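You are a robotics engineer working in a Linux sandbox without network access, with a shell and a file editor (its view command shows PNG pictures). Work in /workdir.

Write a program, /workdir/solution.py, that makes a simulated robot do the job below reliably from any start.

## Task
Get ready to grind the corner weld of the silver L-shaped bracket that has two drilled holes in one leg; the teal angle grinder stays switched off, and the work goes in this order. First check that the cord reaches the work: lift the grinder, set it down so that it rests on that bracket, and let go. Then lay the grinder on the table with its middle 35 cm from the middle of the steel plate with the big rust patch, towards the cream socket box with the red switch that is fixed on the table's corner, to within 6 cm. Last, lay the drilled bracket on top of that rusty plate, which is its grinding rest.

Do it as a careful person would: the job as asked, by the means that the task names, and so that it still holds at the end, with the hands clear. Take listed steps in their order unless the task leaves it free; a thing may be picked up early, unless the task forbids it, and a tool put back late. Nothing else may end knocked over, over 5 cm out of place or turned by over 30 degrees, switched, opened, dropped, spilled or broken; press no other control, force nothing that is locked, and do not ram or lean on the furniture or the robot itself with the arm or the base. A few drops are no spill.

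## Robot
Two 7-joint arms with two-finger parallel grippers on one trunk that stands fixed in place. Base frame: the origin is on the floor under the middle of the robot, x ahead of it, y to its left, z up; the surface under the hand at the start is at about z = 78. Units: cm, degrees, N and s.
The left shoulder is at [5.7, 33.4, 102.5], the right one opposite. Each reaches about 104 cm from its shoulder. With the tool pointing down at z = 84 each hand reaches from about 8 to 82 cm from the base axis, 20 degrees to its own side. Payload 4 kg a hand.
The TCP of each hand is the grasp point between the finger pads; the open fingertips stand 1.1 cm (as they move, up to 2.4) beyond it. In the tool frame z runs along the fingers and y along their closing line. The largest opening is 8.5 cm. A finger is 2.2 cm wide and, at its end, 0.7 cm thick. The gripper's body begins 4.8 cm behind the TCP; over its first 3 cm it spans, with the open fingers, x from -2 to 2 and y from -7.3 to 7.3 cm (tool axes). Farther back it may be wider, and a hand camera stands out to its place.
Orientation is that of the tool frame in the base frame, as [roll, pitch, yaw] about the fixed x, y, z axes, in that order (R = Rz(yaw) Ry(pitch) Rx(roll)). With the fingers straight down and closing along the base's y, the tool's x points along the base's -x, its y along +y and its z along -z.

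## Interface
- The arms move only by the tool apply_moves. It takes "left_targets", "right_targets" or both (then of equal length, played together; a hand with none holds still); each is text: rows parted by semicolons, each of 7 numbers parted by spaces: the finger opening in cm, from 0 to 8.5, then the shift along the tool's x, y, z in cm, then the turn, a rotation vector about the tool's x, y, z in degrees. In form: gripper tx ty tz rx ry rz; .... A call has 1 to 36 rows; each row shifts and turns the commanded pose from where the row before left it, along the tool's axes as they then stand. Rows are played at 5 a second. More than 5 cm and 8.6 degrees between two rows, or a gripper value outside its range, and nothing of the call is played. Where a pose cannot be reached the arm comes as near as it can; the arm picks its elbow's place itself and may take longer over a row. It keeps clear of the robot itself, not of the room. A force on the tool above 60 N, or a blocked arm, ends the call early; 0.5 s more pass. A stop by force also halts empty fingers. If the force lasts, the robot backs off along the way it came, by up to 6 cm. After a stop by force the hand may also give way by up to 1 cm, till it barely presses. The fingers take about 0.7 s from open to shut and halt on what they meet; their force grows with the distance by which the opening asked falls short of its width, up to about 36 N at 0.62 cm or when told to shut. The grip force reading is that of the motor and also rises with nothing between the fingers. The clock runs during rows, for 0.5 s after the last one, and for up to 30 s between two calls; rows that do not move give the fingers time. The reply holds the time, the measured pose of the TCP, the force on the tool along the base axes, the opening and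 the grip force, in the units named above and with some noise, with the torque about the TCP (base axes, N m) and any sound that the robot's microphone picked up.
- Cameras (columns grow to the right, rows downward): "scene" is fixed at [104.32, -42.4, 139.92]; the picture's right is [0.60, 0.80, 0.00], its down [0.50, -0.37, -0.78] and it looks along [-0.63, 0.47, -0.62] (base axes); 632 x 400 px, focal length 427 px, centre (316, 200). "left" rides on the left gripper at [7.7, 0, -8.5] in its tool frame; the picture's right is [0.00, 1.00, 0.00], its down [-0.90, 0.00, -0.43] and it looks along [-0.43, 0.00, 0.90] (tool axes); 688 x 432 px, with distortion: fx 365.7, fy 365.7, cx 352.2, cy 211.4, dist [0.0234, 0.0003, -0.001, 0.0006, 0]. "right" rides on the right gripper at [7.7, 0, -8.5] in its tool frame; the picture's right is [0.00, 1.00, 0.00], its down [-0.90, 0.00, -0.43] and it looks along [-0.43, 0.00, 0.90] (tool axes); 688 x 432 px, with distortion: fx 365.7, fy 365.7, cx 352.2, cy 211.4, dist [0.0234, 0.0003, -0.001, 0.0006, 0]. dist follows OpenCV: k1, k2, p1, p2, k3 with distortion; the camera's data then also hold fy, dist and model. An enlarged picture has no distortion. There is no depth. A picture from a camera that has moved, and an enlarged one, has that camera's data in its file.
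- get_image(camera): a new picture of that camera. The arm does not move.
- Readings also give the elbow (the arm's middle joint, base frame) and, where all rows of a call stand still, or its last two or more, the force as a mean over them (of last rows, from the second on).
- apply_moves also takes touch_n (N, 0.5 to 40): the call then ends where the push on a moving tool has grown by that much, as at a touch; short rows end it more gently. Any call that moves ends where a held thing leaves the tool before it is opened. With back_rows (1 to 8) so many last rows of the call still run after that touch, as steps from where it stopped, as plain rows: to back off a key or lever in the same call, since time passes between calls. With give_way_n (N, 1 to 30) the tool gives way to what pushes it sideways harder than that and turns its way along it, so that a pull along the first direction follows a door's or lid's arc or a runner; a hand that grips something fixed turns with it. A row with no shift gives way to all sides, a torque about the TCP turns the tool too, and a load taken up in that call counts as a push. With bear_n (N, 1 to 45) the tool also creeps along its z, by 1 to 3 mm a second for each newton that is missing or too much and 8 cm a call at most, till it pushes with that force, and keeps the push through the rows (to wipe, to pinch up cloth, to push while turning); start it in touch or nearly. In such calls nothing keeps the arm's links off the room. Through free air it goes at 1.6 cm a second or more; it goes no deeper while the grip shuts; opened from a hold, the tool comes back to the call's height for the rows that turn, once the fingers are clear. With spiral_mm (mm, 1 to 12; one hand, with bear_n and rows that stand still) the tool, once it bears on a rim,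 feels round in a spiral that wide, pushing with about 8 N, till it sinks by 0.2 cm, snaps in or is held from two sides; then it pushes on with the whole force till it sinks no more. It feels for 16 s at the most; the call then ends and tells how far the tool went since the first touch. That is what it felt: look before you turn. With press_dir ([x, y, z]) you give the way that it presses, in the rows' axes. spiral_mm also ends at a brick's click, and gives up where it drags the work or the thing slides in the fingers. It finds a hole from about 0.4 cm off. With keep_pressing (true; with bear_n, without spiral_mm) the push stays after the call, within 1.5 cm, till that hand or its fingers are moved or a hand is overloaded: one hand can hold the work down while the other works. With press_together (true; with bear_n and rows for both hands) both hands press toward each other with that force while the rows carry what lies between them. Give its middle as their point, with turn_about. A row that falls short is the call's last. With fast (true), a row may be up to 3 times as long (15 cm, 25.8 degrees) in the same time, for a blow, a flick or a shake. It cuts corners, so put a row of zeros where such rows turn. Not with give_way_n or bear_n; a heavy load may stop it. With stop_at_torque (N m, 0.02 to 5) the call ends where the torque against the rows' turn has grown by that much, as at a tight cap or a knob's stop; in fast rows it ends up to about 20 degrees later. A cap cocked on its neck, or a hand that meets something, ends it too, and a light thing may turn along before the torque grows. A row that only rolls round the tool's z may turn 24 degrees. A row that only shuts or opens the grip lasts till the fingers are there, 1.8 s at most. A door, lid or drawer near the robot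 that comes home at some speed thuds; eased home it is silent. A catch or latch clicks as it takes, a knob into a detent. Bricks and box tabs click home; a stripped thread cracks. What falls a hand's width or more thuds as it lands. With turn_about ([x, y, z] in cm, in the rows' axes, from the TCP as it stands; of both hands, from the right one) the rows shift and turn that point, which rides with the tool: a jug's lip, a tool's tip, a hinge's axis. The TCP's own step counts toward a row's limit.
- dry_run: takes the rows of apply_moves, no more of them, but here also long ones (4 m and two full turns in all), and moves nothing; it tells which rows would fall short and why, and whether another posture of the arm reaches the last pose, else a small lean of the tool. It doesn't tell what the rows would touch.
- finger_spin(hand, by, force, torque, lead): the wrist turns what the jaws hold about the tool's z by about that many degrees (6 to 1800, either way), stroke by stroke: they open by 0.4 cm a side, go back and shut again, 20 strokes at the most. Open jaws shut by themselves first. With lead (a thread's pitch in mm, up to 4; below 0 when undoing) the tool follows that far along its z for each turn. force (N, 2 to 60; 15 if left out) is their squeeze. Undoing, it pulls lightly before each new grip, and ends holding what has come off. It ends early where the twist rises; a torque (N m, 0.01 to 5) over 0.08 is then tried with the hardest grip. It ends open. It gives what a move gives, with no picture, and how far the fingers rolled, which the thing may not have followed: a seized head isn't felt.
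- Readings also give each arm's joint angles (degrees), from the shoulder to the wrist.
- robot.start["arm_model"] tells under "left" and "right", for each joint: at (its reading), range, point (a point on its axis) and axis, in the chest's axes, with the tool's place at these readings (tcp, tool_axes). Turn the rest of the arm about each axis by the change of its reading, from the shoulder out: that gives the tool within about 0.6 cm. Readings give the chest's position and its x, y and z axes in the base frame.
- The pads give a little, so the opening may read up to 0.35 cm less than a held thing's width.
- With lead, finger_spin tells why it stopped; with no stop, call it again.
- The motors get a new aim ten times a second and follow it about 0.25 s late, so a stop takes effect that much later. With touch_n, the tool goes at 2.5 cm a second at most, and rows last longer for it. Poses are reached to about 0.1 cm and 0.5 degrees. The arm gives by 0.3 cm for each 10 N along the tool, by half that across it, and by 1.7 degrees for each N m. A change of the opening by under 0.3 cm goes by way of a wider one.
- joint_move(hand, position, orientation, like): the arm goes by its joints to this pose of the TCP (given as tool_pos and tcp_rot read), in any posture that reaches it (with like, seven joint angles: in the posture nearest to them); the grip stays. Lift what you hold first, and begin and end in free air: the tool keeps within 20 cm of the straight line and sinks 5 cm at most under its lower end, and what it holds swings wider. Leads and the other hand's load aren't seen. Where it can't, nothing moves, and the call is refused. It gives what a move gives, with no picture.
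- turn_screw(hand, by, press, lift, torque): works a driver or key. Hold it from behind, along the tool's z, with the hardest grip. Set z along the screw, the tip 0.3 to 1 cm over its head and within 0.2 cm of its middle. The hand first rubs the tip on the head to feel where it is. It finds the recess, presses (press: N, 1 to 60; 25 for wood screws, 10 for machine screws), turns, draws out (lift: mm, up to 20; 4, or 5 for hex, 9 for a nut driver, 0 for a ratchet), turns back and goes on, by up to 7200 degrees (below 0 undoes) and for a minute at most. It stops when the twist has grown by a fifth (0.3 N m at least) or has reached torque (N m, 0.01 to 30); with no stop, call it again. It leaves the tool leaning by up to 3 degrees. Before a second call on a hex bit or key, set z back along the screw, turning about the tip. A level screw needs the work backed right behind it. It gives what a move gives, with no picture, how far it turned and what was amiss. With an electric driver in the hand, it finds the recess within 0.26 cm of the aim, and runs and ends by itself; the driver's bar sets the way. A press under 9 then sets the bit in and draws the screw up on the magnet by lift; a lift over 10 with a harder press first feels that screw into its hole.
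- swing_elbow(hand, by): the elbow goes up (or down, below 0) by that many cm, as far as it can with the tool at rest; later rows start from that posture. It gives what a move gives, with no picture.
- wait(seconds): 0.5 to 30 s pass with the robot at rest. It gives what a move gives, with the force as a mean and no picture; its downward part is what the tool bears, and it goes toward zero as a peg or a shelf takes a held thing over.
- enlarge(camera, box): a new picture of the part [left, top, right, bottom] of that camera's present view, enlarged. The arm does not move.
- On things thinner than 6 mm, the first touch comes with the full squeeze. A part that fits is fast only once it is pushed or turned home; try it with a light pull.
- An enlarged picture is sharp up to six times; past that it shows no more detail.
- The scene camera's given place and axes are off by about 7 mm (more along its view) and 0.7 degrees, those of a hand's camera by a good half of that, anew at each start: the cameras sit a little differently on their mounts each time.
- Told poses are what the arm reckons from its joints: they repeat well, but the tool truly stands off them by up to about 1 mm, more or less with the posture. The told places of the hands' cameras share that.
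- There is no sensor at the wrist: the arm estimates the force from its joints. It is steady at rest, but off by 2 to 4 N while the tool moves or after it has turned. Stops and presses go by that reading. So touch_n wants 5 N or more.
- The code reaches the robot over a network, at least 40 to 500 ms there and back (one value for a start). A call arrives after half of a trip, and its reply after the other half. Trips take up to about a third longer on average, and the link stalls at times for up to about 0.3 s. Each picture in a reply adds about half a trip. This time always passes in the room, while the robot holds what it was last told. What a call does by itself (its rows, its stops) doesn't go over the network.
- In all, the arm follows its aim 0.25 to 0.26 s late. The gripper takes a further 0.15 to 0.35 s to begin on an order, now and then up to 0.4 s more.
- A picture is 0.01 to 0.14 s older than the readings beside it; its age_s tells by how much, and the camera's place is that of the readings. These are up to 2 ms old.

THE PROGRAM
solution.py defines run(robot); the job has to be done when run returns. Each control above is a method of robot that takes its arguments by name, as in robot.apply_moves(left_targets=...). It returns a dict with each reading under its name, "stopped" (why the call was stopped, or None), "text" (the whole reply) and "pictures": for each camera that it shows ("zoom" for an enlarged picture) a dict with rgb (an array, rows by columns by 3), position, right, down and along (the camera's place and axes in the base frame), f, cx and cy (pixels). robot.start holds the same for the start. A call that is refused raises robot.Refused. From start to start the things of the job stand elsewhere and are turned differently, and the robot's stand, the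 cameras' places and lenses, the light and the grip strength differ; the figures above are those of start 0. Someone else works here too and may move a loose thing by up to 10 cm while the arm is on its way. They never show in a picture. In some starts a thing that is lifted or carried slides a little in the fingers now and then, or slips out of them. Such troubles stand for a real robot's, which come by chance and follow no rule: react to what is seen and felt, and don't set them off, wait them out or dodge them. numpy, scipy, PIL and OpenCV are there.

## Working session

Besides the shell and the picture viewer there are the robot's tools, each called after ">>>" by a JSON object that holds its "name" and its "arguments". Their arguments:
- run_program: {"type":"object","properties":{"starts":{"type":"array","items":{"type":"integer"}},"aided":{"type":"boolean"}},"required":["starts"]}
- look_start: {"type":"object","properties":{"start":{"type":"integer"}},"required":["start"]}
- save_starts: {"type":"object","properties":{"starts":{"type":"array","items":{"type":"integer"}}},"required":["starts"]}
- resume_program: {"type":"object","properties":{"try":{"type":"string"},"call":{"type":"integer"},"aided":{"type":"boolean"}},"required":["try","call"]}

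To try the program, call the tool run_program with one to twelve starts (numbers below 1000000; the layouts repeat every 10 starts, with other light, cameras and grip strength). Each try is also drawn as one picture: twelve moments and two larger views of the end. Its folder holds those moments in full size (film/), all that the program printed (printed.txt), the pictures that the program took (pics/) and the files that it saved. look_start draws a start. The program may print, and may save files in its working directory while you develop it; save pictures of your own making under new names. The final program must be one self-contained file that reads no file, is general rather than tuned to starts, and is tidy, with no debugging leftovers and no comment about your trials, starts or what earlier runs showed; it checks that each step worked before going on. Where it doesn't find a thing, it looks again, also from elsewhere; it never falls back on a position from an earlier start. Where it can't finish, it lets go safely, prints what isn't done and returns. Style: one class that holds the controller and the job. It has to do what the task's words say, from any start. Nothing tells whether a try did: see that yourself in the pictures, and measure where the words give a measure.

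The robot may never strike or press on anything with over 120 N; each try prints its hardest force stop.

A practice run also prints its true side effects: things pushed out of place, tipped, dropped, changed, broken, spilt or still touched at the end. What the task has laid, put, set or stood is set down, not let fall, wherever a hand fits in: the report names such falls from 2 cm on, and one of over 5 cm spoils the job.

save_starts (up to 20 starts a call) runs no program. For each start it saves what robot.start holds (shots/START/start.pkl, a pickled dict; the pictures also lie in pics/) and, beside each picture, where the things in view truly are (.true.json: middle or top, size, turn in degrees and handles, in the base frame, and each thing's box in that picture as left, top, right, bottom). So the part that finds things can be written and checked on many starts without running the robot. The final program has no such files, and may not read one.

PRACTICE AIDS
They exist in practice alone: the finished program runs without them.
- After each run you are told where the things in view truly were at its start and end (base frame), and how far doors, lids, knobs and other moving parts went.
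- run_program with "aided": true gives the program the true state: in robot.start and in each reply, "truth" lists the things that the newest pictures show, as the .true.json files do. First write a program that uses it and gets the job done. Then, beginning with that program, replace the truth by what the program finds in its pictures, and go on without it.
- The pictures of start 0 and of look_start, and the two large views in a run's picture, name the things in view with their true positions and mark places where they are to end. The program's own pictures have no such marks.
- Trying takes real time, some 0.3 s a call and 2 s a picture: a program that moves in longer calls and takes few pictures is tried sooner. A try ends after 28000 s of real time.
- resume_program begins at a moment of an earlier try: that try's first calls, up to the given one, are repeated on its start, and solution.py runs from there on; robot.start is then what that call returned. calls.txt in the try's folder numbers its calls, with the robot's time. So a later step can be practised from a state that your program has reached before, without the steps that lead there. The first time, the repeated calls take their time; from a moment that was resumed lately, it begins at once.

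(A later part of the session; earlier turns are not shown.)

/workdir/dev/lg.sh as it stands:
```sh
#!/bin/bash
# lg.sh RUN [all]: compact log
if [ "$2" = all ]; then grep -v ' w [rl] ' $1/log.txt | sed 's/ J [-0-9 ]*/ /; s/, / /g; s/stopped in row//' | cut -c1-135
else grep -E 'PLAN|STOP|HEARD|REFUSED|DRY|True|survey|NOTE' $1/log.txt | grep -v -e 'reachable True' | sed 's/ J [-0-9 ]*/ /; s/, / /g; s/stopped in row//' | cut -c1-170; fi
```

>>> {"name": "run_program", "arguments": {"starts": [102,109,100,24]}}

```text
start 102: the program ran to its end; ended at 344 s after 185 calls; force stops 0; side effects: none; picture: runs/017_start102/film.png
truly, at the start (base frame, cm): angle grinder middle [64.1, -23.1, 81.3], turned 141.0 degrees; drilled steel bracket middle [43.5, 10.0, 79.3], turned -83.0 degrees; work table top [70.0, 5.0, 78.0], turned -90.0 degrees; rusty base plate middle [75.3, 7.2, 78.4], turned -90.0 degrees; coarse grinding disc middle [55.3, -15.9, 86.3], turned 141.0 degrees; grinder switch middle [64.5, -19.2, 81.0], slid to -0.0 (shut 0.0, open 1.0); weld spatter middle [48.0, 35.9, 78.1], turned -130.0 degrees; fine grinding disc middle [60.0, -55.0, 78.9], turned -90.0 degrees; steel bracket middle [60.7, 39.1, 79.3], turned -83.0 degrees; weld spatter middle [46.1, 48.5, 78.1], turned -170.0 degrees
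truly, at the end (base frame, cm): angle grinder middle [89.2, -24.5, 81.3], turned 0.0 degrees; drilled steel bracket middle [79.3, 2.9, 79.9], turned 0.0 degrees; work table top [70.0, 5.0, 78.0], turned -90.0 degrees; rusty base plate middle [75.3, 7.2, 78.4], turned -90.0 degrees; steel bracket middle [60.7, 39.1, 79.3], turned -83.0 degrees; weld spatter middle [48.0, 35.9, 78.1], turned -130.0 degrees; fine grinding disc middle [60.0, -55.0, 78.9], turned -90.0 degrees; steel bracket middle [62.0, 63.9, 79.3], turned -70.0 degrees
truly, parts that move: grinder switch slides from 0 (shut) to 10 (open) mm: -0 at the start, -0 to -0 on the way, -0 at the end
The job is done.

start 109: the program ran to its end; ended at 323 s after 178 calls; force stops 0; side effects: none; picture: runs/017_start109/film.png
truly, at the start (base frame, cm): angle grinder middle [65.0, -33.1, 81.3], turned -156.0 degrees; drilled steel bracket middle [43.5, 10.0, 79.3], turned -83.0 degrees; work table top [70.0, 5.0, 78.0], turned -90.0 degrees; rusty base plate middle [68.8, 5.3, 78.4], turned -90.0 degrees; coarse grinding disc middle [54.6, -37.8, 86.3], turned -156.0 degrees; grinder switch middle [61.6, -30.9, 81.0], slid to -0.0 (shut 0.0, open 1.0); weld spatter middle [47.9, 35.9, 78.1], turned -130.0 degrees; fine grinding disc middle [60.0, -55.0, 78.9], turned -90.0 degrees; steel bracket middle [60.7, 39.1, 79.3], turned -83.0 degrees
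truly, at the end (base frame, cm): angle grinder middle [85.6, -25.4, 81.3], turned 10.0 degrees; drilled steel bracket middle [72.6, 0.9, 80.0], turned 0.0 degrees; work table top [70.0, 5.0, 78.0], turned -90.0 degrees; rusty base plate middle [68.8, 5.3, 78.4], turned -90.0 degrees; steel bracket middle [60.7, 39.1, 79.3], turned -83.0 degrees; weld spatter middle [47.9, 35.9, 78.1], turned -130.0 degrees; fine grinding disc middle [60.0, -55.0, 78.9], turned -90.0 degrees; steel bracket middle [61.9, 63.9, 79.3], turned -70.0 degrees
truly, parts that move: grinder switch slides from 0 (shut) to 10 (open) mm: -0 at the start, -0 to -0 on the way, -0 at the end
The job is done.

start 100: the program ran to its end; ended at 267 s after 133 calls; force stops 0; side effects: none; picture: runs/017_start100/film.png
truly, at the start (base frame, cm): angle grinder middle [66.9, -15.7, 81.3], turned -82.0 degrees; drilled steel bracket middle [33.5, 10.0, 79.3], turned -83.0 degrees; work table top [60.0, 5.0, 78.0], turned -90.0 degrees; rusty base plate middle [57.3, 18.1, 78.4], turned -90.0 degrees; fine grinding disc middle [50.0, -55.0, 78.9], turned -90.0 degrees; steel bracket middle [50.7, 39.1, 79.3], turned -83.0 degrees
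truly, at the end (base frame, cm): angle grinder middle [72.5, -13.7, 81.3], turned -26.0 degrees; drilled steel bracket middle [61.0, 13.9, 80.0], turned 0.0 degrees; work table top [60.0, 5.0, 78.0], turned -90.0 degrees; rusty base plate middle [57.3, 18.1, 78.4], turned -90.0 degrees; steel bracket middle [50.7, 39.1, 79.3], turned -83.0 degrees; fine grinding disc middle [50.0, -55.0, 78.9], turned -90.0 degrees; weld spatter middle [37.9, 35.9, 78.1], turned -130.0 degrees; steel bracket middle [51.9, 63.9, 79.3], turned -70.0 degrees
truly, parts that move: grinder switch slides from 0 (shut) to 10 (open) mm: -0 at the start, -0 to -0 on the way, -0 at the end
The job is done.

start 24: the program ran to its end; ended at 341 s after 192 calls; force stops 0; side effects: none; picture: runs/017_start24/film.png
truly, at the start (base frame, cm): angle grinder middle [65.0, -21.6, 81.3], turned 70.0 degrees; drilled steel bracket middle [43.5, 10.0, 79.3], turned -83.0 degrees; work table top [70.0, 5.0, 78.0], turned -90.0 degrees; rusty base plate middle [64.6, 12.7, 78.4], turned -90.0 degrees; weld spatter middle [48.0, 35.9, 78.1], turned -130.0 degrees; coarse grinding disc middle [68.9, -10.8, 86.3], turned 70.0 degrees; grinder switch middle [68.9, -20.6, 81.0], slid to -0.0 (shut 0.0, open 1.0); steel bracket middle [60.7, 39.1, 79.3], turned -83.0 degrees; spindle lock button middle [67.9, -11.0, 78.8], slid to -0.0 (shut 0.0, open 0.4); weld spatter middle [46.1, 48.5, 78.1], turned -170.0 degrees; fine grinding disc middle [60.0, -55.0, 78.9], turned -90.0 degrees
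truly, at the end (base frame, cm): angle grinder middle [81.3, -17.7, 81.3], turned -9.0 degrees; drilled steel bracket middle [68.3, 8.5, 80.0], turned 0.0 degrees; work table top [70.0, 5.0, 78.0], turned -90.0 degrees; rusty base plate middle [64.6, 12.7, 78.4], turned -90.0 degrees; steel bracket middle [60.7, 39.1, 79.3], turned -83.0 degrees; weld spatter middle [48.0, 35.9, 78.1], turned -130.0 degrees; fine grinding disc middle [60.0, -55.0, 78.9], turned -90.0 degrees; steel bracket middle [62.0, 63.9, 79.3], turned -70.0 degrees
truly, parts that move: grinder switch slides from 0 (shut) to 10 (open) mm: -0 at the start, -0 to -0 on the way, -0 at the end; spindle lock button slides from 0 (shut) to 4 (open) mm: -0 at the start, -0 to -0 on the way, -0 at the end
The job is done.
```

```bash
cd /workdir; for r in runs/017*; do echo $r; dev/lg.sh $r; done
```

```text
runs/017_start100
survey 78.0 [96.5 -63.0] [72.49 -13.53] 0.04 81
PLAN grinder 75.26 r0s>[58 -16 278] r0A>[39 13 -34]
#50 140.0 a r 44.97 8.55 84.16 -33.6 -32.8 F 1 -2 -13 w 7.59 31 STOP  13 (right hand): the forc 
PLAN grinder 78.72 r0A>[59 -14 -18] r0s>[72 -14 330]
NOTE changed grinder [1.18 -0.5 -0.95 -0.82 -7.36 0.17]
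#81 191.4 a r 65.96 -15.96 81.49 -17.1 -25.2 F -1 1 -9 w 7.59 29 STOP  15 (right hand): the forc 
PLAN bracket 40.35 r4A>[51 26 270]
#122 251.2 a r 52.42 17.94 82.1 90.0 -20.2 F -1 0 -2 w 2.48 31 STOP  15 (right hand): the forc 
runs/017_start102
survey 77.96 [106.5 -63.5] [89.45 -24.74] 0.04 89
PLAN grinder 110.9 r0s>[58 -23 471] r0A>[46 -5 351] | l0A>[49 13 -33]
#48 109.7 a r 53.8 -6.16 81.53 -9.3 -33.5 F 0 0 -18 w 7.59 26 STOP  14 (right hand): the forc 
PLAN grinder 39.36 l0A>[49 13 -33]
#83 170.3 a l 55.06 8.89 83.98 -34.2 -34.3 F 0 1 -16 w 7.59 25 STOP  11 (left hand): the force 
PLAN grinder 121.16 l0A>[48 -6 -23] l0s>[63 -18 -23] | r1s>[89 -25 0]
NOTE changed bracket [-0.8 0.28 -0.14 11.19 -0.24 0.03]
PLAN grinder 57.53 r1s>[89 -25 0]
PLAN bracket 42.4 l1A>[69 15 270]
NOTE changed bracket [-0.14 0.03 -0.97 -0.22 -0.82 -1.15]
#174 331.3 a l 70.69 7.34 82.65 -89.7 -18.8 F 1 1 -4 w 2.48 26 STOP  18 (left hand): the force 
runs/017_start109
survey 77.91 [106.5 -63.5] [85.57 -25.3] 0.04 90
PLAN grinder 112.94 r3s>[56 -21 264] | l0s>[44 -9 264] l0A>[49 13 -33]
PLAN grinder 61.9 l0s>[44 -9 -95] l0A>[49 13 -33]
NOTE changed grinder [-0.1 0.59 -1.14 0.96 2.56 -0.33]
NOTE changed grinder [0.79 -0.42 -0.81 -2.0 -5.01 0.59]
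#72 154.7 a l 54.57 9.09 85.68 -32.2 -31.2 F 2 2 -15 w 7.6 33 STOP  8 (left hand): the force  
PLAN grinder 110.9 l0A>[48 -2 -32] | r0A>[63 -23 -2] r0s>[86 -25 10]
PLAN grinder 67.58 r0A>[64 -23 -2] r0s>[86 -25 10]
PLAN bracket 40.39 r4A>[63 13 270]
#167 310.1 a r 64.05 5.4 81.53 90.3 -20.4 F 2 -2 -1 w 2.48 33 STOP  20 (right hand): the forc 
runs/017_start24
survey 77.95 [106.5 -63.5] [81.43 -17.86] 0.03 89
PLAN grinder 88.46 r0s>[62 -22 70] r0A>[47 -4 340] | l0A>[49 13 -33]
#47 107.2 a r 54.17 -6.1 81.41 -19.9 -34.0 F 0 -1 -18 w 7.58 34 STOP  14 (right hand): the forc 
PLAN grinder 40.32 l0A>[49 13 -33]
#80 165.5 a l 55.62 8.7 84.56 -34.5 -34.6 F 0 -1 -19 w 7.58 34 STOP  11 (left hand): the force 
PLAN grinder 99.65 l0A>[49 -2 -33] | r0A>[61 -17 -3] r0s>[81 -18 0]
NOTE changed grinder [0.77 -0.37 -2.81 0.38 -4.58 1.5]
hold [-0.37 -0.02 2.25 -0.36 -4.57 -1.53] True False
#113 215.7 a l 55.24 -6.0 83.63 -32.4 -28.7 F 0 1 -12 w 7.58 33 STOP  23 (left hand): the force 
NOTE changed bracket [-0.44 0.17 -0.09 5.66 -0.21 -0.42]
PLAN grinder 55.69 r0A>[61 -17 -18] r0s>[81 -18 350]
PLAN bracket 40.32 r4A>[59 21 270]
#181 327.0 a r 59.84 12.81 81.56 90.1 -20.0 F 0 0 -2 w 2.48 34 STOP  19 (right hand): the forc 
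```

```bash
cd /workdir && cat build.sh && wc -l src/*.py && ls runs | tail -20
```

```text
#!/bin/bash
# ./build.sh [final]
cd /workdir
if [ "$1" = final ]; then cat src/*.py | grep -v '#DEV' > solution.py; else cat src/*.py > solution.py; fi
python3 -c "import ast;ast.parse(open('solution.py').read())" && wc -l solution.py
   92 src/a_head.py
  119 src/b_camera.py
  270 src/c_find.py
  123 src/d_move.py
  104 src/e_plan.py
  208 src/f_job.py
   41 src/g_dev.py
  957 total
013_start17
013_start7
014_start14
014_start17
014_start24
014_start4
015_start10
015_start11
015_start12
015_start15
015_start18
015_start19
015_start3
015_start6
016_start11
016_start6
017_start100
017_start102
017_start109
017_start24
```

```bash
cd /workdir && cat src/a_head.py src/b_camera.py src/c_find.py
```

```text
"""Rest the angle grinder on the drilled bracket, lay it aside, then lay the bracket on the rusty plate.

Units are cm, degrees and N, in the base frame.
A tool pose is [x, y, z, yaw, lean, roll]: yaw is where the camera side faces, lean tips the wrist away from that side.
A thing's pose is [x, y, z, heading, pitch, roll], with z the height of what it lies on.
"""
from collections import namedtuple
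from itertools import combinations, groupby, product

import cv2
import numpy as np
from scipy import ndimage, sparse
from scipy.optimize import least_squares
from scipy.sparse.csgraph import dijkstra
from scipy.spatial.transform import Rotation

HANDS = ("right", "left")
OTHER = {"right": "left", "left": "right"}
MIRROR = {"right": 1.0, "left": -1.0}
SHOULDER = {"right": np.array([5.7, -33.4, 102.5]), "left": np.array([5.7, 33.4, 102.5])}
UPPER_ARM, FOREARM, HAND = 42.1, 31.4, 31.0
CAMERA_AT, CAMERA_LOOK = np.array([7.7, 0.0, -8.5]), np.array([-0.4305, 0.0, 0.9026])
OPEN = 8.5
AREA = (5.0, -90.0, 125.0, 90.0)

# A convex piece of a thing: its colour as colours() gives it, how far off it is no longer that colour, and whether
# its outline is sharp enough to measure.
Part = namedtuple("Part", "points colour spread sharp")
# How freely a fit may change each number of a thing's pose.
FLAT = np.array([5, 5, 0.003, 20, 0.01, 0.01])
LOOSE = np.array([5, 5, 1.0, 20, 4, 4])
SNUG = np.array([0.04, 0.04, 0.04, 0.2, 0.3, 0.5])

# Tool poses of the right hand, z above the table; the left hand's are their mirror images. An idle hand watches from LOOKOUT.
VIEWS = np.array([[37, -30, 39, 150, 15, 0], [55, -20, 38, 90, 32, 0], [65, -26, 36, 10, 35, 0],
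                  [68, -47, 38, -20, 50, 0], [46, -48, 38, 10, 25, 0]], float)
LOOKOUT = np.array([40, -47, 36, 62, 65, 0], float)

# A way to hold a thing: the tool's pose in the thing's frame, the width between the pads, the opening to come with,
# and whether it serves to lift, and to slide along the table. Only the flange grip, where the disc's rim bears on the
# gripper, keeps the grinder level in the air. All grips stay clear of its switch.
Grip = namedtuple("Grip", "pose width opening lifts slides")
GRIPS = {"grinder": [Grip((7.6, 0, 3.4, 0, 36, 0), 7.6, OPEN, True, True)]
         + [Grip((-3.0, 0, 3.3, turn, lean, 0), 6.0, OPEN, False, True) for turn, lean in ((0, 32), (180, 0), (180, 20))],
         "bracket": [Grip((8.0, 1.25, 2.75 + lean / 200, turn, lean, 0), 2.5, 6.0, True, False)
                     for turn in (0, 180) for lean in (0, 20, 38)]}
STACK = ("plate", "bracket", "grinder")
WEIGHT = {"grinder": 18.0, "bracket": 5.0}
# Circles (x, y, radius) that cover a thing and the open fingers beside it.
SPINE = {"grinder": [(-14, 0, 2), (-9, 0, 3.5), (-3, 0, 5.5), (2, 0, 4), (7.6, 0, 6), (12, 0, 5)],
         "bracket": [(1.2, 18, 2), (1.2, 12, 2), (1.2, 6, 2), (1.2, 1.2, 2), (8, 1.2, 4.5), (15, 1.2, 2), (22, 1.2, 3)]}
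LOW_CARRY, HIGH_CARRY, FREE_HEIGHT = 2.4, 4.4, 24.0


class Job:
    def __init__(self, robot):
        self.robot = robot
        self.state = robot.start
        self.opening = dict.fromkeys(HANDS, OPEN)
        self.table = 78.0
        self.mount = {camera: np.zeros(6) for camera in (*HANDS, "scene")}
        self.white = {}
        self.shapes = self.make_shapes()
        self.where = {}

    # ---- geometry

    @staticmethod
    def wrap(angle):
        return (angle + 180.0) % 360.0 - 180.0

    @staticmethod
    def unit(angle):
        return np.stack([np.cos(np.radians(angle)), np.sin(np.radians(angle))], -1)

    @staticmethod
    def bearing(vector):
        return np.degrees(np.arctan2(vector[..., 1], vector[..., 0]))

    @staticmethod
    def length(vector):
        return np.linalg.norm(vector, axis=-1)

    @staticmethod
    def placed(points, pose):
        """Points of a thing's own frame in the base frame."""
        return Rotation.from_euler("ZYX", pose[3:], degrees=True).apply(points) + pose[:3]

    def frame(self, hand):
        return (np.array(self.state[hand + "_tool_pos"], float),
                Rotation.from_euler("xyz", self.state[hand + "_tcp_rot"], degrees=True).as_matrix())

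    # ---- cameras

    def develop(self, camera, raw):
        """A picture without distortion, with its camera's pose and the mask of what the robot does not hide."""
        lens = np.array([[raw["f"], 0, raw["cx"]], [0, raw.get("fy", raw["f"]), raw["cy"]], [0, 0, 1.0]])
        rgb = np.ascontiguousarray(raw["rgb"])
        if raw.get("dist") is not None:
            warp = cv2.initUndistortRectifyMap(lens, np.array(raw["dist"], float), None, lens, rgb.shape[1::-1], cv2.CV_32F)
            rgb = cv2.remap(rgb, *warp, cv2.INTER_CUBIC, borderMode=cv2.BORDER_REPLICATE)
        told = np.array(raw["position"], float), np.array([raw["right"], raw["down"], raw["along"]], float)
        picture = {"camera": camera, "rgb": rgb, "lens": lens, "told": told}
        picture["position"], picture["axes"] = self.corrected(picture, self.mount[camera])
        picture["clear"] = self.clear_of_robot(picture)
        return picture

    @staticmethod
    def corrected(picture, mount):
        position, axes = picture["told"]
        return position + mount[:3] @ axes, Rotation.from_rotvec(mount[3:], degrees=True).as_matrix().T @ axes

    @staticmethod
    def project(picture, points):
        seen = (points - picture["position"]) @ (picture["lens"] @ picture["axes"]).T
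        return np.where(seen[..., 2:] > 0.5, seen[..., :2] / np.maximum(seen[..., 2:], 0.5), -1e4)

    @staticmethod
    def unproject(picture, pixels, height):
        rays = np.insert(np.asarray(pixels, float), 2, 1.0, -1) @ np.linalg.inv(picture["lens"]).T @ picture["axes"]
        return picture["position"] + rays * (height - picture["position"][2]) / rays[..., 2:]

    @staticmethod
    def sample(image, pixels):
        pixels = np.clip(pixels, -1e4, 1e4).astype(np.float32)
        if pixels.ndim == 2:
            return cv2.remap(image, pixels[None], None, cv2.INTER_LINEAR)[0]
        return cv2.remap(image, pixels, None, cv2.INTER_LINEAR)

    @staticmethod
    def plane(area, scale, height):
        """A level grid of points, x along its columns and y along its rows, scale of them to the cm."""
        x, y = np.meshgrid(np.arange(area[0], area[2], 1 / scale), np.arange(area[1], area[3], 1 / scale))
        return np.dstack([x, y, np.full_like(x, height)])

    def clear_of_robot(self, picture):
        clear = np.ones(picture["rgb"].shape[:2], np.uint8)
        ball = np.array([v for v in product((-1, 0, 1), repeat=3) if any(v)], float)
        ball /= self.length(ball)[:, None]
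        for hand in HANDS:
            place, axes = self.frame(hand)
            gap = self.state[hand + "_gripper_width"] / 2
            tip = 2.5 - 1.3 * (gap / 4.25) ** 2
            pad = [(x, y, z) for x in (-1.2, 1.2) for y, z in ((gap, tip), (gap + 0.8, tip), (gap, tip - 4), (gap + 1.6, tip - 4))]
            link = [(x, y, z) for x in (-1.7, 1.7) for y, z in ((gap + 0.6, tip - 3.7), (gap + 1.6, tip - 3.7), (gap + 4.2, -6.2), (0.5, -8), (6, -9))]
            solids = [place + np.multiply(part, [1, side, 1]) @ axes.T for part in (pad, link) for side in (-1, 1)]
            if hand != picture["camera"]:
                joints = [place - 10 * axes[:, 2], place - HAND * axes[:, 2], np.array(self.state[hand + "_elbow"]), SHOULDER[hand]]
                solids += [np.vstack([a + 6 * ball, b + 6 * ball]) for a, b in zip(joints, joints[1:])]
                solids.append(place + axes @ (CAMERA_AT - [0, 0, 2]) + 5 * ball)
            for solid in solids:
                ahead = solid[(solid - picture["position"]) @ picture["axes"][2] > 0.6]
                if len(ahead) > 2:
                    cv2.fillConvexPoly(clear, cv2.convexHull(self.project(picture, ahead).astype(np.int32)), 0)
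        return cv2.erode(clear, np.ones((9, 9), np.uint8), borderValue=0).astype(np.float32)

    def from_above(self, picture, scale):
        """The picture's grey values laid out on the table's plane, and where they hold."""
        pixels = self.project(picture, self.plane(AREA, scale, self.table))
        grey = self.sample(cv2.cvtColor(picture["rgb"], cv2.COLOR_RGB2GRAY), pixels)
        return grey, self.sample(picture["clear"], pixels) > 0.99

    def calibrate(self, pictures):
        """Find how the cameras sit on their mounts, and the table's height, from marks that two pictures share."""
        scale, sift, marks, pairs = 6.0, cv2.SIFT_create(1500, contrastThreshold=0.012), [], []
        for picture in pictures:
            grey, valid = self.from_above(picture, scale)
            points, codes = sift.detectAndCompute(grey, cv2.erode(valid.astype(np.uint8), np.ones((13, 13), np.uint8)))
            if len(points) > 20:
                marks.append((picture, np.array([p.pt for p in points]) / scale + AREA[:2], codes))
        for (one, spots_one, codes_one), (two, spots_two, codes_two) in combinations(marks, 2):
            near = (self.length(spots_one[:, None] - spots_two) < 8).astype(np.uint8)
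            ranked = cv2.BFMatcher().knnMatch(codes_one, codes_two, 2, near)
            best = [m[0] for m in ranked if len(m) == 2 and m[0].distance < min(0.6 * m[1].distance, 220)]
            if len(best) >= 15:
                best = best[::len(best) // 100 + 1]
                ends = (one, spots_one[[m.queryIdx for m in best]]), (two, spots_two[[m.trainIdx for m in best]])
                pairs.append([(p, self.project(p, np.insert(spots, 2, self.table, 1))) for p, spots in ends])
        spread, nominal = np.array([0.3] * 12 + [0.8] * 6 + [0.3]), self.table

        def misfit(errors):
            self.mount, self.table = dict(zip(self.mount, errors[:18].reshape(3, 6))), nominal + errors[18]
            for p in pictures:
                p["position"], p["axes"] = self.corrected(p, self.mount[p["camera"]])
            apart = [(self.unproject(*a, self.table) - self.unproject(*b, self.table))[:, :2].ravel() for a, b in pairs]
            return np.concatenate([0.1 * errors / spread, *apart])

        errors = np.zeros(19)
        for tolerance in (1.0, 0.12):
            errors = least_squares(misfit, errors, loss="cauchy", f_scale=tolerance, max_nfev=30).x
        self.residual = misfit(errors), len(pairs)  #DEV
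        misfit(errors)

    def balance(self, pictures):
        """Take each camera's white from the bright parts of the table."""
        for camera in self.mount:
            shades = []
            for picture in (p for p in pictures if p["camera"] == camera):
                pixels = self.project(picture, self.plane((30, -45, 95, 45), 1, self.table))
                shades.append(self.sample(picture["rgb"], pixels)[self.sample(picture["clear"], pixels) > 0.99])
            shades = np.vstack(shades).astype(np.float32)
            self.white[camera] = np.median(shades[shades.sum(1) >= np.percentile(shades.sum(1), 60)], 0)

    def colours(self, picture):
        """Brightness, redness and blueness of each pixel, as logarithms relative to the table."""
        if "colours" not in picture:
            rgb = cv2.GaussianBlur(picture["rgb"].astype(np.float32), (0, 0), 0.8)
            red, green, blue = cv2.split(np.log(rgb / self.white[picture["camera"]] + 0.05))
            picture["colours"] = cv2.merge([green, red - green, blue - green])
        return picture["colours"]

    # ---- finding things

    @staticmethod
    def make_shapes():
        """The things in their own frames: x runs to the grinder's head, and along the bracket's long leg from its corner."""
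        def block(*spans):
            return np.array(list(product(*spans)), float)

        def barrel(*sections):
            across, up = np.sign(ring.T) * np.abs(ring.T) ** 0.55
            return np.vstack([np.stack([x - 0.04 * h * up, w * across, 3.33 + 0.04 * x + h * up], 1) for x, w, h in sections])

        ring = Job.unit(np.arange(0.0, 360.0, 7.5))
        teal, steel = ((-0.3, -0.6, 0.2), (4.0, 0.52, 0.5)), ((-0.45, -0.16, 0.15), (8.0, 0.14, 0.18))
        return {
            "grinder": [Part(5.72 * ring @ [[1, 0, 0.05], [0, 1, 0]] + [11.4, 0, 8.95], (-0.43, -0.14, 0.16), (0.55, 0.16, 0.16), True),
                        Part(barrel((-5.0, 2.92, 2.7), (4.4, 2.92, 2.7)), *teal, True),
                        Part(barrel((-11.8, 1.3, 1.3), (-11.2, 2.4, 2.4), (-9.0, 2.78, 2.75), (-5.0, 2.92, 2.7)),
                             (-0.7, -0.34, 0.17), (2.0, 0.32, 0.4), True),
                        Part(barrel((4.4, 3.1, 3.1), (5.7, 3.73, 3.55), (8.5, 3.73, 3.55)), *teal, True),
                        Part(barrel((8.5, 3.8, 3.5), (14.5, 2.5, 2.5)), None, None, False)],
            "bracket": [Part(block((0.05, 24.9), (0.11, 2.39), (2.45,)), *steel, True),
                        Part(block((0.11, 2.39), (2.39, 19.1), (2.45,)), *steel, True)],
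            "plate": [Part(block((-5, 5), (-3.5, 3.5), (0.8,)), (-0.7, 0.39, -0.23), (1.0, 0.22, 0.2), False),
                      Part(block((-8, 8), (-6, 6), (0, 0.8)), (-0.85, 0.0, 0.05), (0.8, 0.3, 0.3), True)],
            "box": [Part(block((-2, 2), (3.1, 5.5), (6.6,)), (-1.0, 0.88, -0.03), (1.5, 0.5, 0.25), False),
                    Part(block((-2.5, 2.5), (-6.6, -2.2), (8.3,)), (-1.7, -0.04, 0.05), (1.0, 0.2, 0.2), False),
                    Part(block((-4.4, 4.4), (-8.8, 8.8), (6.3,)), (0.25, -0.07, 0.06), (0.7, 0.15, 0.18), True)]}

    def unlike(self, picture, pixels, part):
        """How unlike the part's colour the picture is at these pixels, from 0 to 1."""
        return np.minimum(self.length((self.sample(self.colours(picture), pixels) - part.colour) / part.spread), 1.0)

    def candidates(self, name, pictures, area, height, count, least=0.06):
        """The poses at which the thing's top view matches the pictures' colours best."""
        scale, half, maps = 2.0, 58, []
        parts = [part for part in self.shapes[name] if part.colour]
        for part in parts:
            grid = self.plane(area, scale, height + np.percentile(part.points[:, 2], 60))
            total, weight = 0.0, 1e-9
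            for picture in pictures:
                pixels = self.project(picture, grid)
                worth = self.sample(picture["clear"], pixels) * (50 / self.length(grid - picture["position"])) ** 4
                total, weight = total + worth * (1 - self.unlike(picture, pixels, part)), weight + worth
            maps.append((total / weight).astype(np.float32))
        best, turn = np.zeros_like(maps[0]), np.zeros_like(maps[0])
        for heading in range(0, 180 if name == "plate" else 360, 5):
            label = np.zeros((2 * half + 1, 2 * half + 1), np.uint8)
            for k, part in reversed(list(enumerate(parts, 1))):
                corners = self.placed(part.points, np.array([0, 0, 0, heading, 0, 0]))[:, :2] * scale + half
                cv2.fillConvexPoly(label, cv2.convexHull(np.round(corners * 16).astype(np.int32)), k, shift=4)
            score = 0.0
            for k, likeness in enumerate(maps, 1):
                inside = (label == k).astype(np.float32)
                around = cv2.dilate(inside, np.ones((7, 7), np.uint8)) * (label != k) * (label == 0 if part.sharp else 1)
                score += cv2.filter2D(likeness, -1, inside / inside.sum() - around / max(around.sum(), 1), borderType=cv2.BORDER_CONSTANT)
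            turn, best = np.where(score > best, heading, turn), np.maximum(score, best)
        poses = []
        for _ in range(count):
            _, top, _, (column, row) = cv2.minMaxLoc(best)
            if top > least * len(parts):
                poses.append(np.array([*grid[row, column, :2], height, turn[row, column], 0, 0], float))
                self.tops = getattr(self, 'tops', []) + [top / len(parts)]  #DEV
            cv2.circle(best, (column, row), 7, 0, -1)
        return poses

    def outline(self, name, pose, picture, cover):
        """For each sharp part, points of its outline that are in view, with their outward directions in the picture."""
        parts = self.shapes[name]
        flat = [self.project(picture, self.placed(part.points, pose)).astype(np.float32) for part in parts]
        covers = [self.project(picture, solid).astype(np.float32) for solid in cover]
        for k, part in enumerate(parts):
            if not part.sharp or flat[k].min() <= -1e4:
                continue
            order, points, outward = cv2.convexHull(flat[k], returnPoints=False)[:, 0], [], []
            for a, b in zip(order, np.roll(order, -1)):
                count, side = int(self.length(part.points[b] - part.points[a]) / 0.6 + 0.4), flat[k][b] - flat[k][a]
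                points += [part.points[a] + (i + 0.5) / count * (part.points[b] - part.points[a]) for i in range(count)]
                outward += [np.array([side[1], -side[0]]) / self.length(side)] * count
            points, outward = np.array(points), np.array(outward)
            clear = picture["clear"].copy()
            on_top = part.points[:, 2].min() > max(p.points[:, 2].max() for p in parts if p is not part)
            for other in covers + ([] if on_top else flat[:k] + flat[k + 1:]):
                cv2.fillConvexPoly(clear, cv2.convexHull(other.astype(np.int32)), 0)
            shown = self.sample(clear, self.project(picture, self.placed(points, pose)) + 3 * outward) > 0.99
            if shown.any():
                yield part, points[shown], outward[shown]

    def edges(self, name, pose, picture, reach, cover):
        """Where the picture shows the thing's outline, sought within reach of where this pose puts it."""
        steps = np.arange(-13, 14)
        for part, points, outward in self.outline(name, pose, picture, cover):
            spots = self.placed(points, pose)
            pixels, size = self.project(picture, spots), picture["lens"][0, 0] / self.length(spots - picture["position"])
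            stride = np.maximum(reach * size / 10, 0.5)[:, None] * outward
            lines = pixels[:, None] + steps[:, None] * stride[:, None]
            along = (0.2 * size[:, None] * outward[:, ::-1] * [1, -1])[:, None]
            profile = np.mean([self.unlike(picture, lines + shift * along, part) for shift in (-1, 0, 1)], 0)
            rise = ndimage.correlate1d(profile, np.array([-1, -2, -2, 0, 2, 2, 1]) / 5, axis=1)
            rise *= ndimage.minimum_filter1d(self.sample(picture["clear"], lines), 5, axis=1) * (1 - (steps / 16) ** 2)
            peak = 3 + rise[:, 3:-3].argmax(1)
            before, top, after = (rise[np.arange(len(peak)), peak + i] for i in (-1, 0, 1))
            offset = steps[peak] + np.clip((after - before) / np.maximum(2 * (2 * top - before - after), 1e-6), -1, 1)
            yield picture, points, outward, pixels + offset[:, None] * stride, 0.002 * picture["lens"][0, 0] + 0.45, np.clip(top / 0.2, 0, 1)

    def refine(self, name, pose, pictures, freedom=FLAT, reaches=(2.0, 1.2, 0.7, 0.45)):
        """Fit the pose to the outline; gives it, the share of the outline that agrees, and the length seen."""
        start, share, seen = pose, 0.0, 0.0
        cover = [solid for n in STACK[STACK.index(name) + 1:] if n in self.where for solid in self.solids(n, self.where[n])]
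        for reach in reaches:
            found = [edge for picture in pictures for edge in self.edges(name, pose, picture, reach, cover)]
            if not found:
                return pose, 0.0, 0.0
            trust = np.concatenate([edge[5] for edge in found])

            def gaps(guess):
                return np.concatenate([((self.project(picture, self.placed(points, guess)) - pixels) * outward).sum(1) / blur
                                       for picture, points, outward, pixels, blur, _ in found])

            def misfit(guess):
                gap = gaps(guess)
                return np.append(0.35 * trust * gap / np.hypot(1, gap / (6 * reach)), (guess - start) / freedom)

            pose = least_squares(misfit, pose, x_scale=freedom, max_nfev=15).x
            share, seen = np.mean((np.abs(gaps(pose)) < 2.2) & (trust > 0.45)), 0.6 * len(trust)
        return pose, share, seen

    def holes(self, pose, picture):
        """How dark the second darkest round spot on a bracket's short leg is; 0 if the picture can't tell."""
        along, across = np.meshgrid(np.arange(4.0, 18.6, 0.1), np.arange(0.85, 1.7, 0.1))
        spots = self.placed(np.column_stack([across.ravel(), along.ravel(), np.full(along.size, 2.5)]), pose)
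        pixels = self.project(picture, spots).reshape(*along.shape, 2)
        ray = spots.mean(0) - picture["position"]
        if self.sample(picture["clear"], pixels).min() < 0.99 or -ray[2] * picture["lens"][0, 0] / (ray @ ray) < 4.5:
            return 0.0
        light = np.exp(self.sample(self.colours(picture), pixels)[..., 0])
        dip = (1 - light[:, 8:-8] / np.minimum(light[:, :-16], light[:, 16:])).max(0)
        return dip[np.abs(np.arange(len(dip)) - dip.argmax()) > 25].max()

    def map_table(self, pictures):
        """The table's extent and the clutter on it, by the cm. Bare table looks the same from two sides."""
        def local(image):
            return cv2.GaussianBlur(image, (0, 0), 4.5)

        def patches(mask, least):
            labels, _ = ndimage.label(mask)
            return mask & (np.bincount(labels.ravel())[labels] >= least)

        views, agreement, darkest = [], 0.0, 9.0
        for picture in pictures:
            grey, valid = self.from_above(picture, 4.0)
            grey = np.log((grey + np.float32(8)) / self.white[picture["camera"]][1])
            marks = np.tanh((cv2.GaussianBlur(grey, (0, 0), 0.9) - cv2.GaussianBlur(grey, (0, 0), 2.5)) / 0.02)
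            rays = (self.plane(AREA, 4.0, self.table) - picture["position"]).astype(np.float32)
            views.append((marks, np.sqrt(local(marks ** 2)) + 0.03, valid, rays[..., :2] / rays[..., 2:]))
            darkest = np.minimum(darkest, np.where(valid & (self.length(views[-1][3]) < 0.8), grey, 9.0))
        for (a, size_a, valid_a, slant_a), (b, size_b, valid_b, slant_b) in combinations(views, 2):
            apart = valid_a & valid_b & (self.length(slant_a - slant_b) > 0.4)
            agreement = np.maximum(agreement, apart * local(a * b) / (size_a * size_b))
        bare = agreement[::4, ::4] > 0.72
        wide = patches(ndimage.binary_opening(bare, iterations=3), 250)
        if not wide.any():
            raise RuntimeError("the table top was not found")
        extent = np.zeros(bare.shape, np.uint8)
        cv2.fillConvexPoly(extent, cv2.convexHull(cv2.findNonZero(wide.astype(np.uint8))), 1)
        cord = ndimage.binary_dilation(darkest < -1.25, iterations=10)[::4, ::4]
        clutter = ndimage.binary_opening(~bare & ~cord, np.ones((2, 2)))
        for name, margin in (("grinder", 5), ("bracket", 3), ("plate", 3)):
            clutter &= ~ndimage.binary_dilation(self.footprint(name, self.where[name]), iterations=margin)
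        self.extent, self.clutter = extent > 0, ndimage.binary_dilation(patches(clutter, 14))

    def solids(self, name, pose):
        return [self.placed(part.points, pose) for part in self.shapes[name]]

    def footprint(self, name, pose):
        mask = np.zeros(self.plane(AREA, 1, 0.0).shape[:2], np.uint8)
        for solid in self.solids(name, pose):
            cv2.fillConvexPoly(mask, cv2.convexHull(np.round(solid[:, :2] - AREA[:2]).astype(np.int32)), 1)
        return mask > 0

    def look(self, *cameras):
        return [self.develop(camera, self.robot.get_image(camera=camera)["pictures"][camera]) for camera in cameras or self.mount]

    def find(self, name, pictures, within=None):
        """Update where a thing is, seeking it within so many cm of its last place, or everywhere."""
        def merit(fit):
            return (fit[1] - 0.4) * np.sqrt(fit[2])

        if within:
            last = self.where[name]
            fits, guesses = [self.refine(name, last, pictures, LOOSE)], []
            if fits[0][1] < 0.8 or fits[0][2] < 50:
                area = (*(last[:2] - within - 25), *(last[:2] + within + 25))
                guesses = [guess for height in np.arange(self.table, max(last[2], self.table) + 1.2, 2.3)
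                           for guess in self.candidates(name, pictures, area, height, 2) if self.length(guess[:2] - last[:2]) < within]
        else:
            fits, guesses = [], [guess for guess in self.candidates(name, pictures, AREA, self.table, 4)
                                 if name != "bracket" or self.drilled(guess, pictures)]
        fits += [self.refine(name, guess, pictures, LOOSE) for guess in guesses]
        pose, share, seen = max(fits, key=merit, default=(None, 0.0, 0.0))
        self.dev_found(name, fits, pose, pictures)  #DEV
        if share < 0.6 or seen < 25:
            return False
        self.where[name] = pose
        return True

    def stays(self, name, pictures):
        """Whether the pictures leave the thing's noted pose standing; where they show another, that is noted."""
        noted = self.where[name]
        _, share, seen = self.refine(name, noted, pictures, SNUG, (0.7, 0.45))
        self.dev('  stays', name, share, seen)  #DEV
        if share > 0.7 or seen < 15:
            return True
        if not self.find(name, pictures, 18):
            return share > 0.4
        if self.apart(name, noted, self.where[name]) > 1.2:
            self.dev('NOTE changed', name, self.where[name] - noted)  #DEV
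            return False
        self.where[name] = noted
        return True

    def observe(self, name):
        """Measure one thing afresh, and the others where they have moved."""
        pictures = self.look()
        for other in sorted(STACK[::-1], key=name.__ne__):
            if other == name or not self.stays(other, pictures):
                self.locate(other, pictures)

    def drilled(self, guess, pictures):
        pose = self.refine("bracket", guess, pictures)[0]
        return max(self.holes(pose, picture) for picture in pictures) > 0.16

    def locate(self, name, pictures):
        """Find a thing in these pictures, else with both arms out of the way, else all over the table."""
        if self.find(name, pictures, 22):
            return
        for hand in HANDS:
            self.park(hand)
        if not (self.find(name, self.look(), 22) or self.find(name, self.sweep(0.0)) or self.find(name, self.sweep(1.0))):
            raise RuntimeError("the %s was not found again" % name)

    def sweep(self, variant):
        """Pictures of the whole table from both hands; each variant looks from other places."""
        pictures = []
        for hand in sorted(HANDS, key=self.parked):
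            for view in VIEWS:
                self.travel(hand, self.sided(hand, view + variant * np.array([3, 6, -5, -15, 3, 0])))
                pictures += self.look(hand)
            self.park(hand)
        return pictures + self.look()

    def survey(self):
        pictures = [self.develop(camera, raw) for camera, raw in self.robot.start["pictures"].items() if camera in HANDS]
        for variant in (0.0, 1.0, -0.8):
            pictures = pictures[-6:] + self.sweep(variant)
            self.calibrate(pictures)
            self.balance(pictures)
            missing = [name for name in STACK[::-1] if not self.find(name, pictures)]
            boxes = self.candidates("box", pictures, AREA, self.table, 1, least=0.24)
            if boxes and not missing:
                break
        else:
            raise RuntimeError("not found: the " + ", the ".join(missing or ["socket box"]))
        self.box = boxes[0][:2]
        self.map_table(pictures)
        for guess in self.candidates("bracket", pictures, AREA, self.table, 4):
            if self.length(guess[:2] - self.where["bracket"][:2]) > 5 and self.refine("bracket", guess, pictures)[1] > 0.6:
                self.clutter |= self.footprint("bracket", guess)
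        self.dev_survey()  #DEV
```

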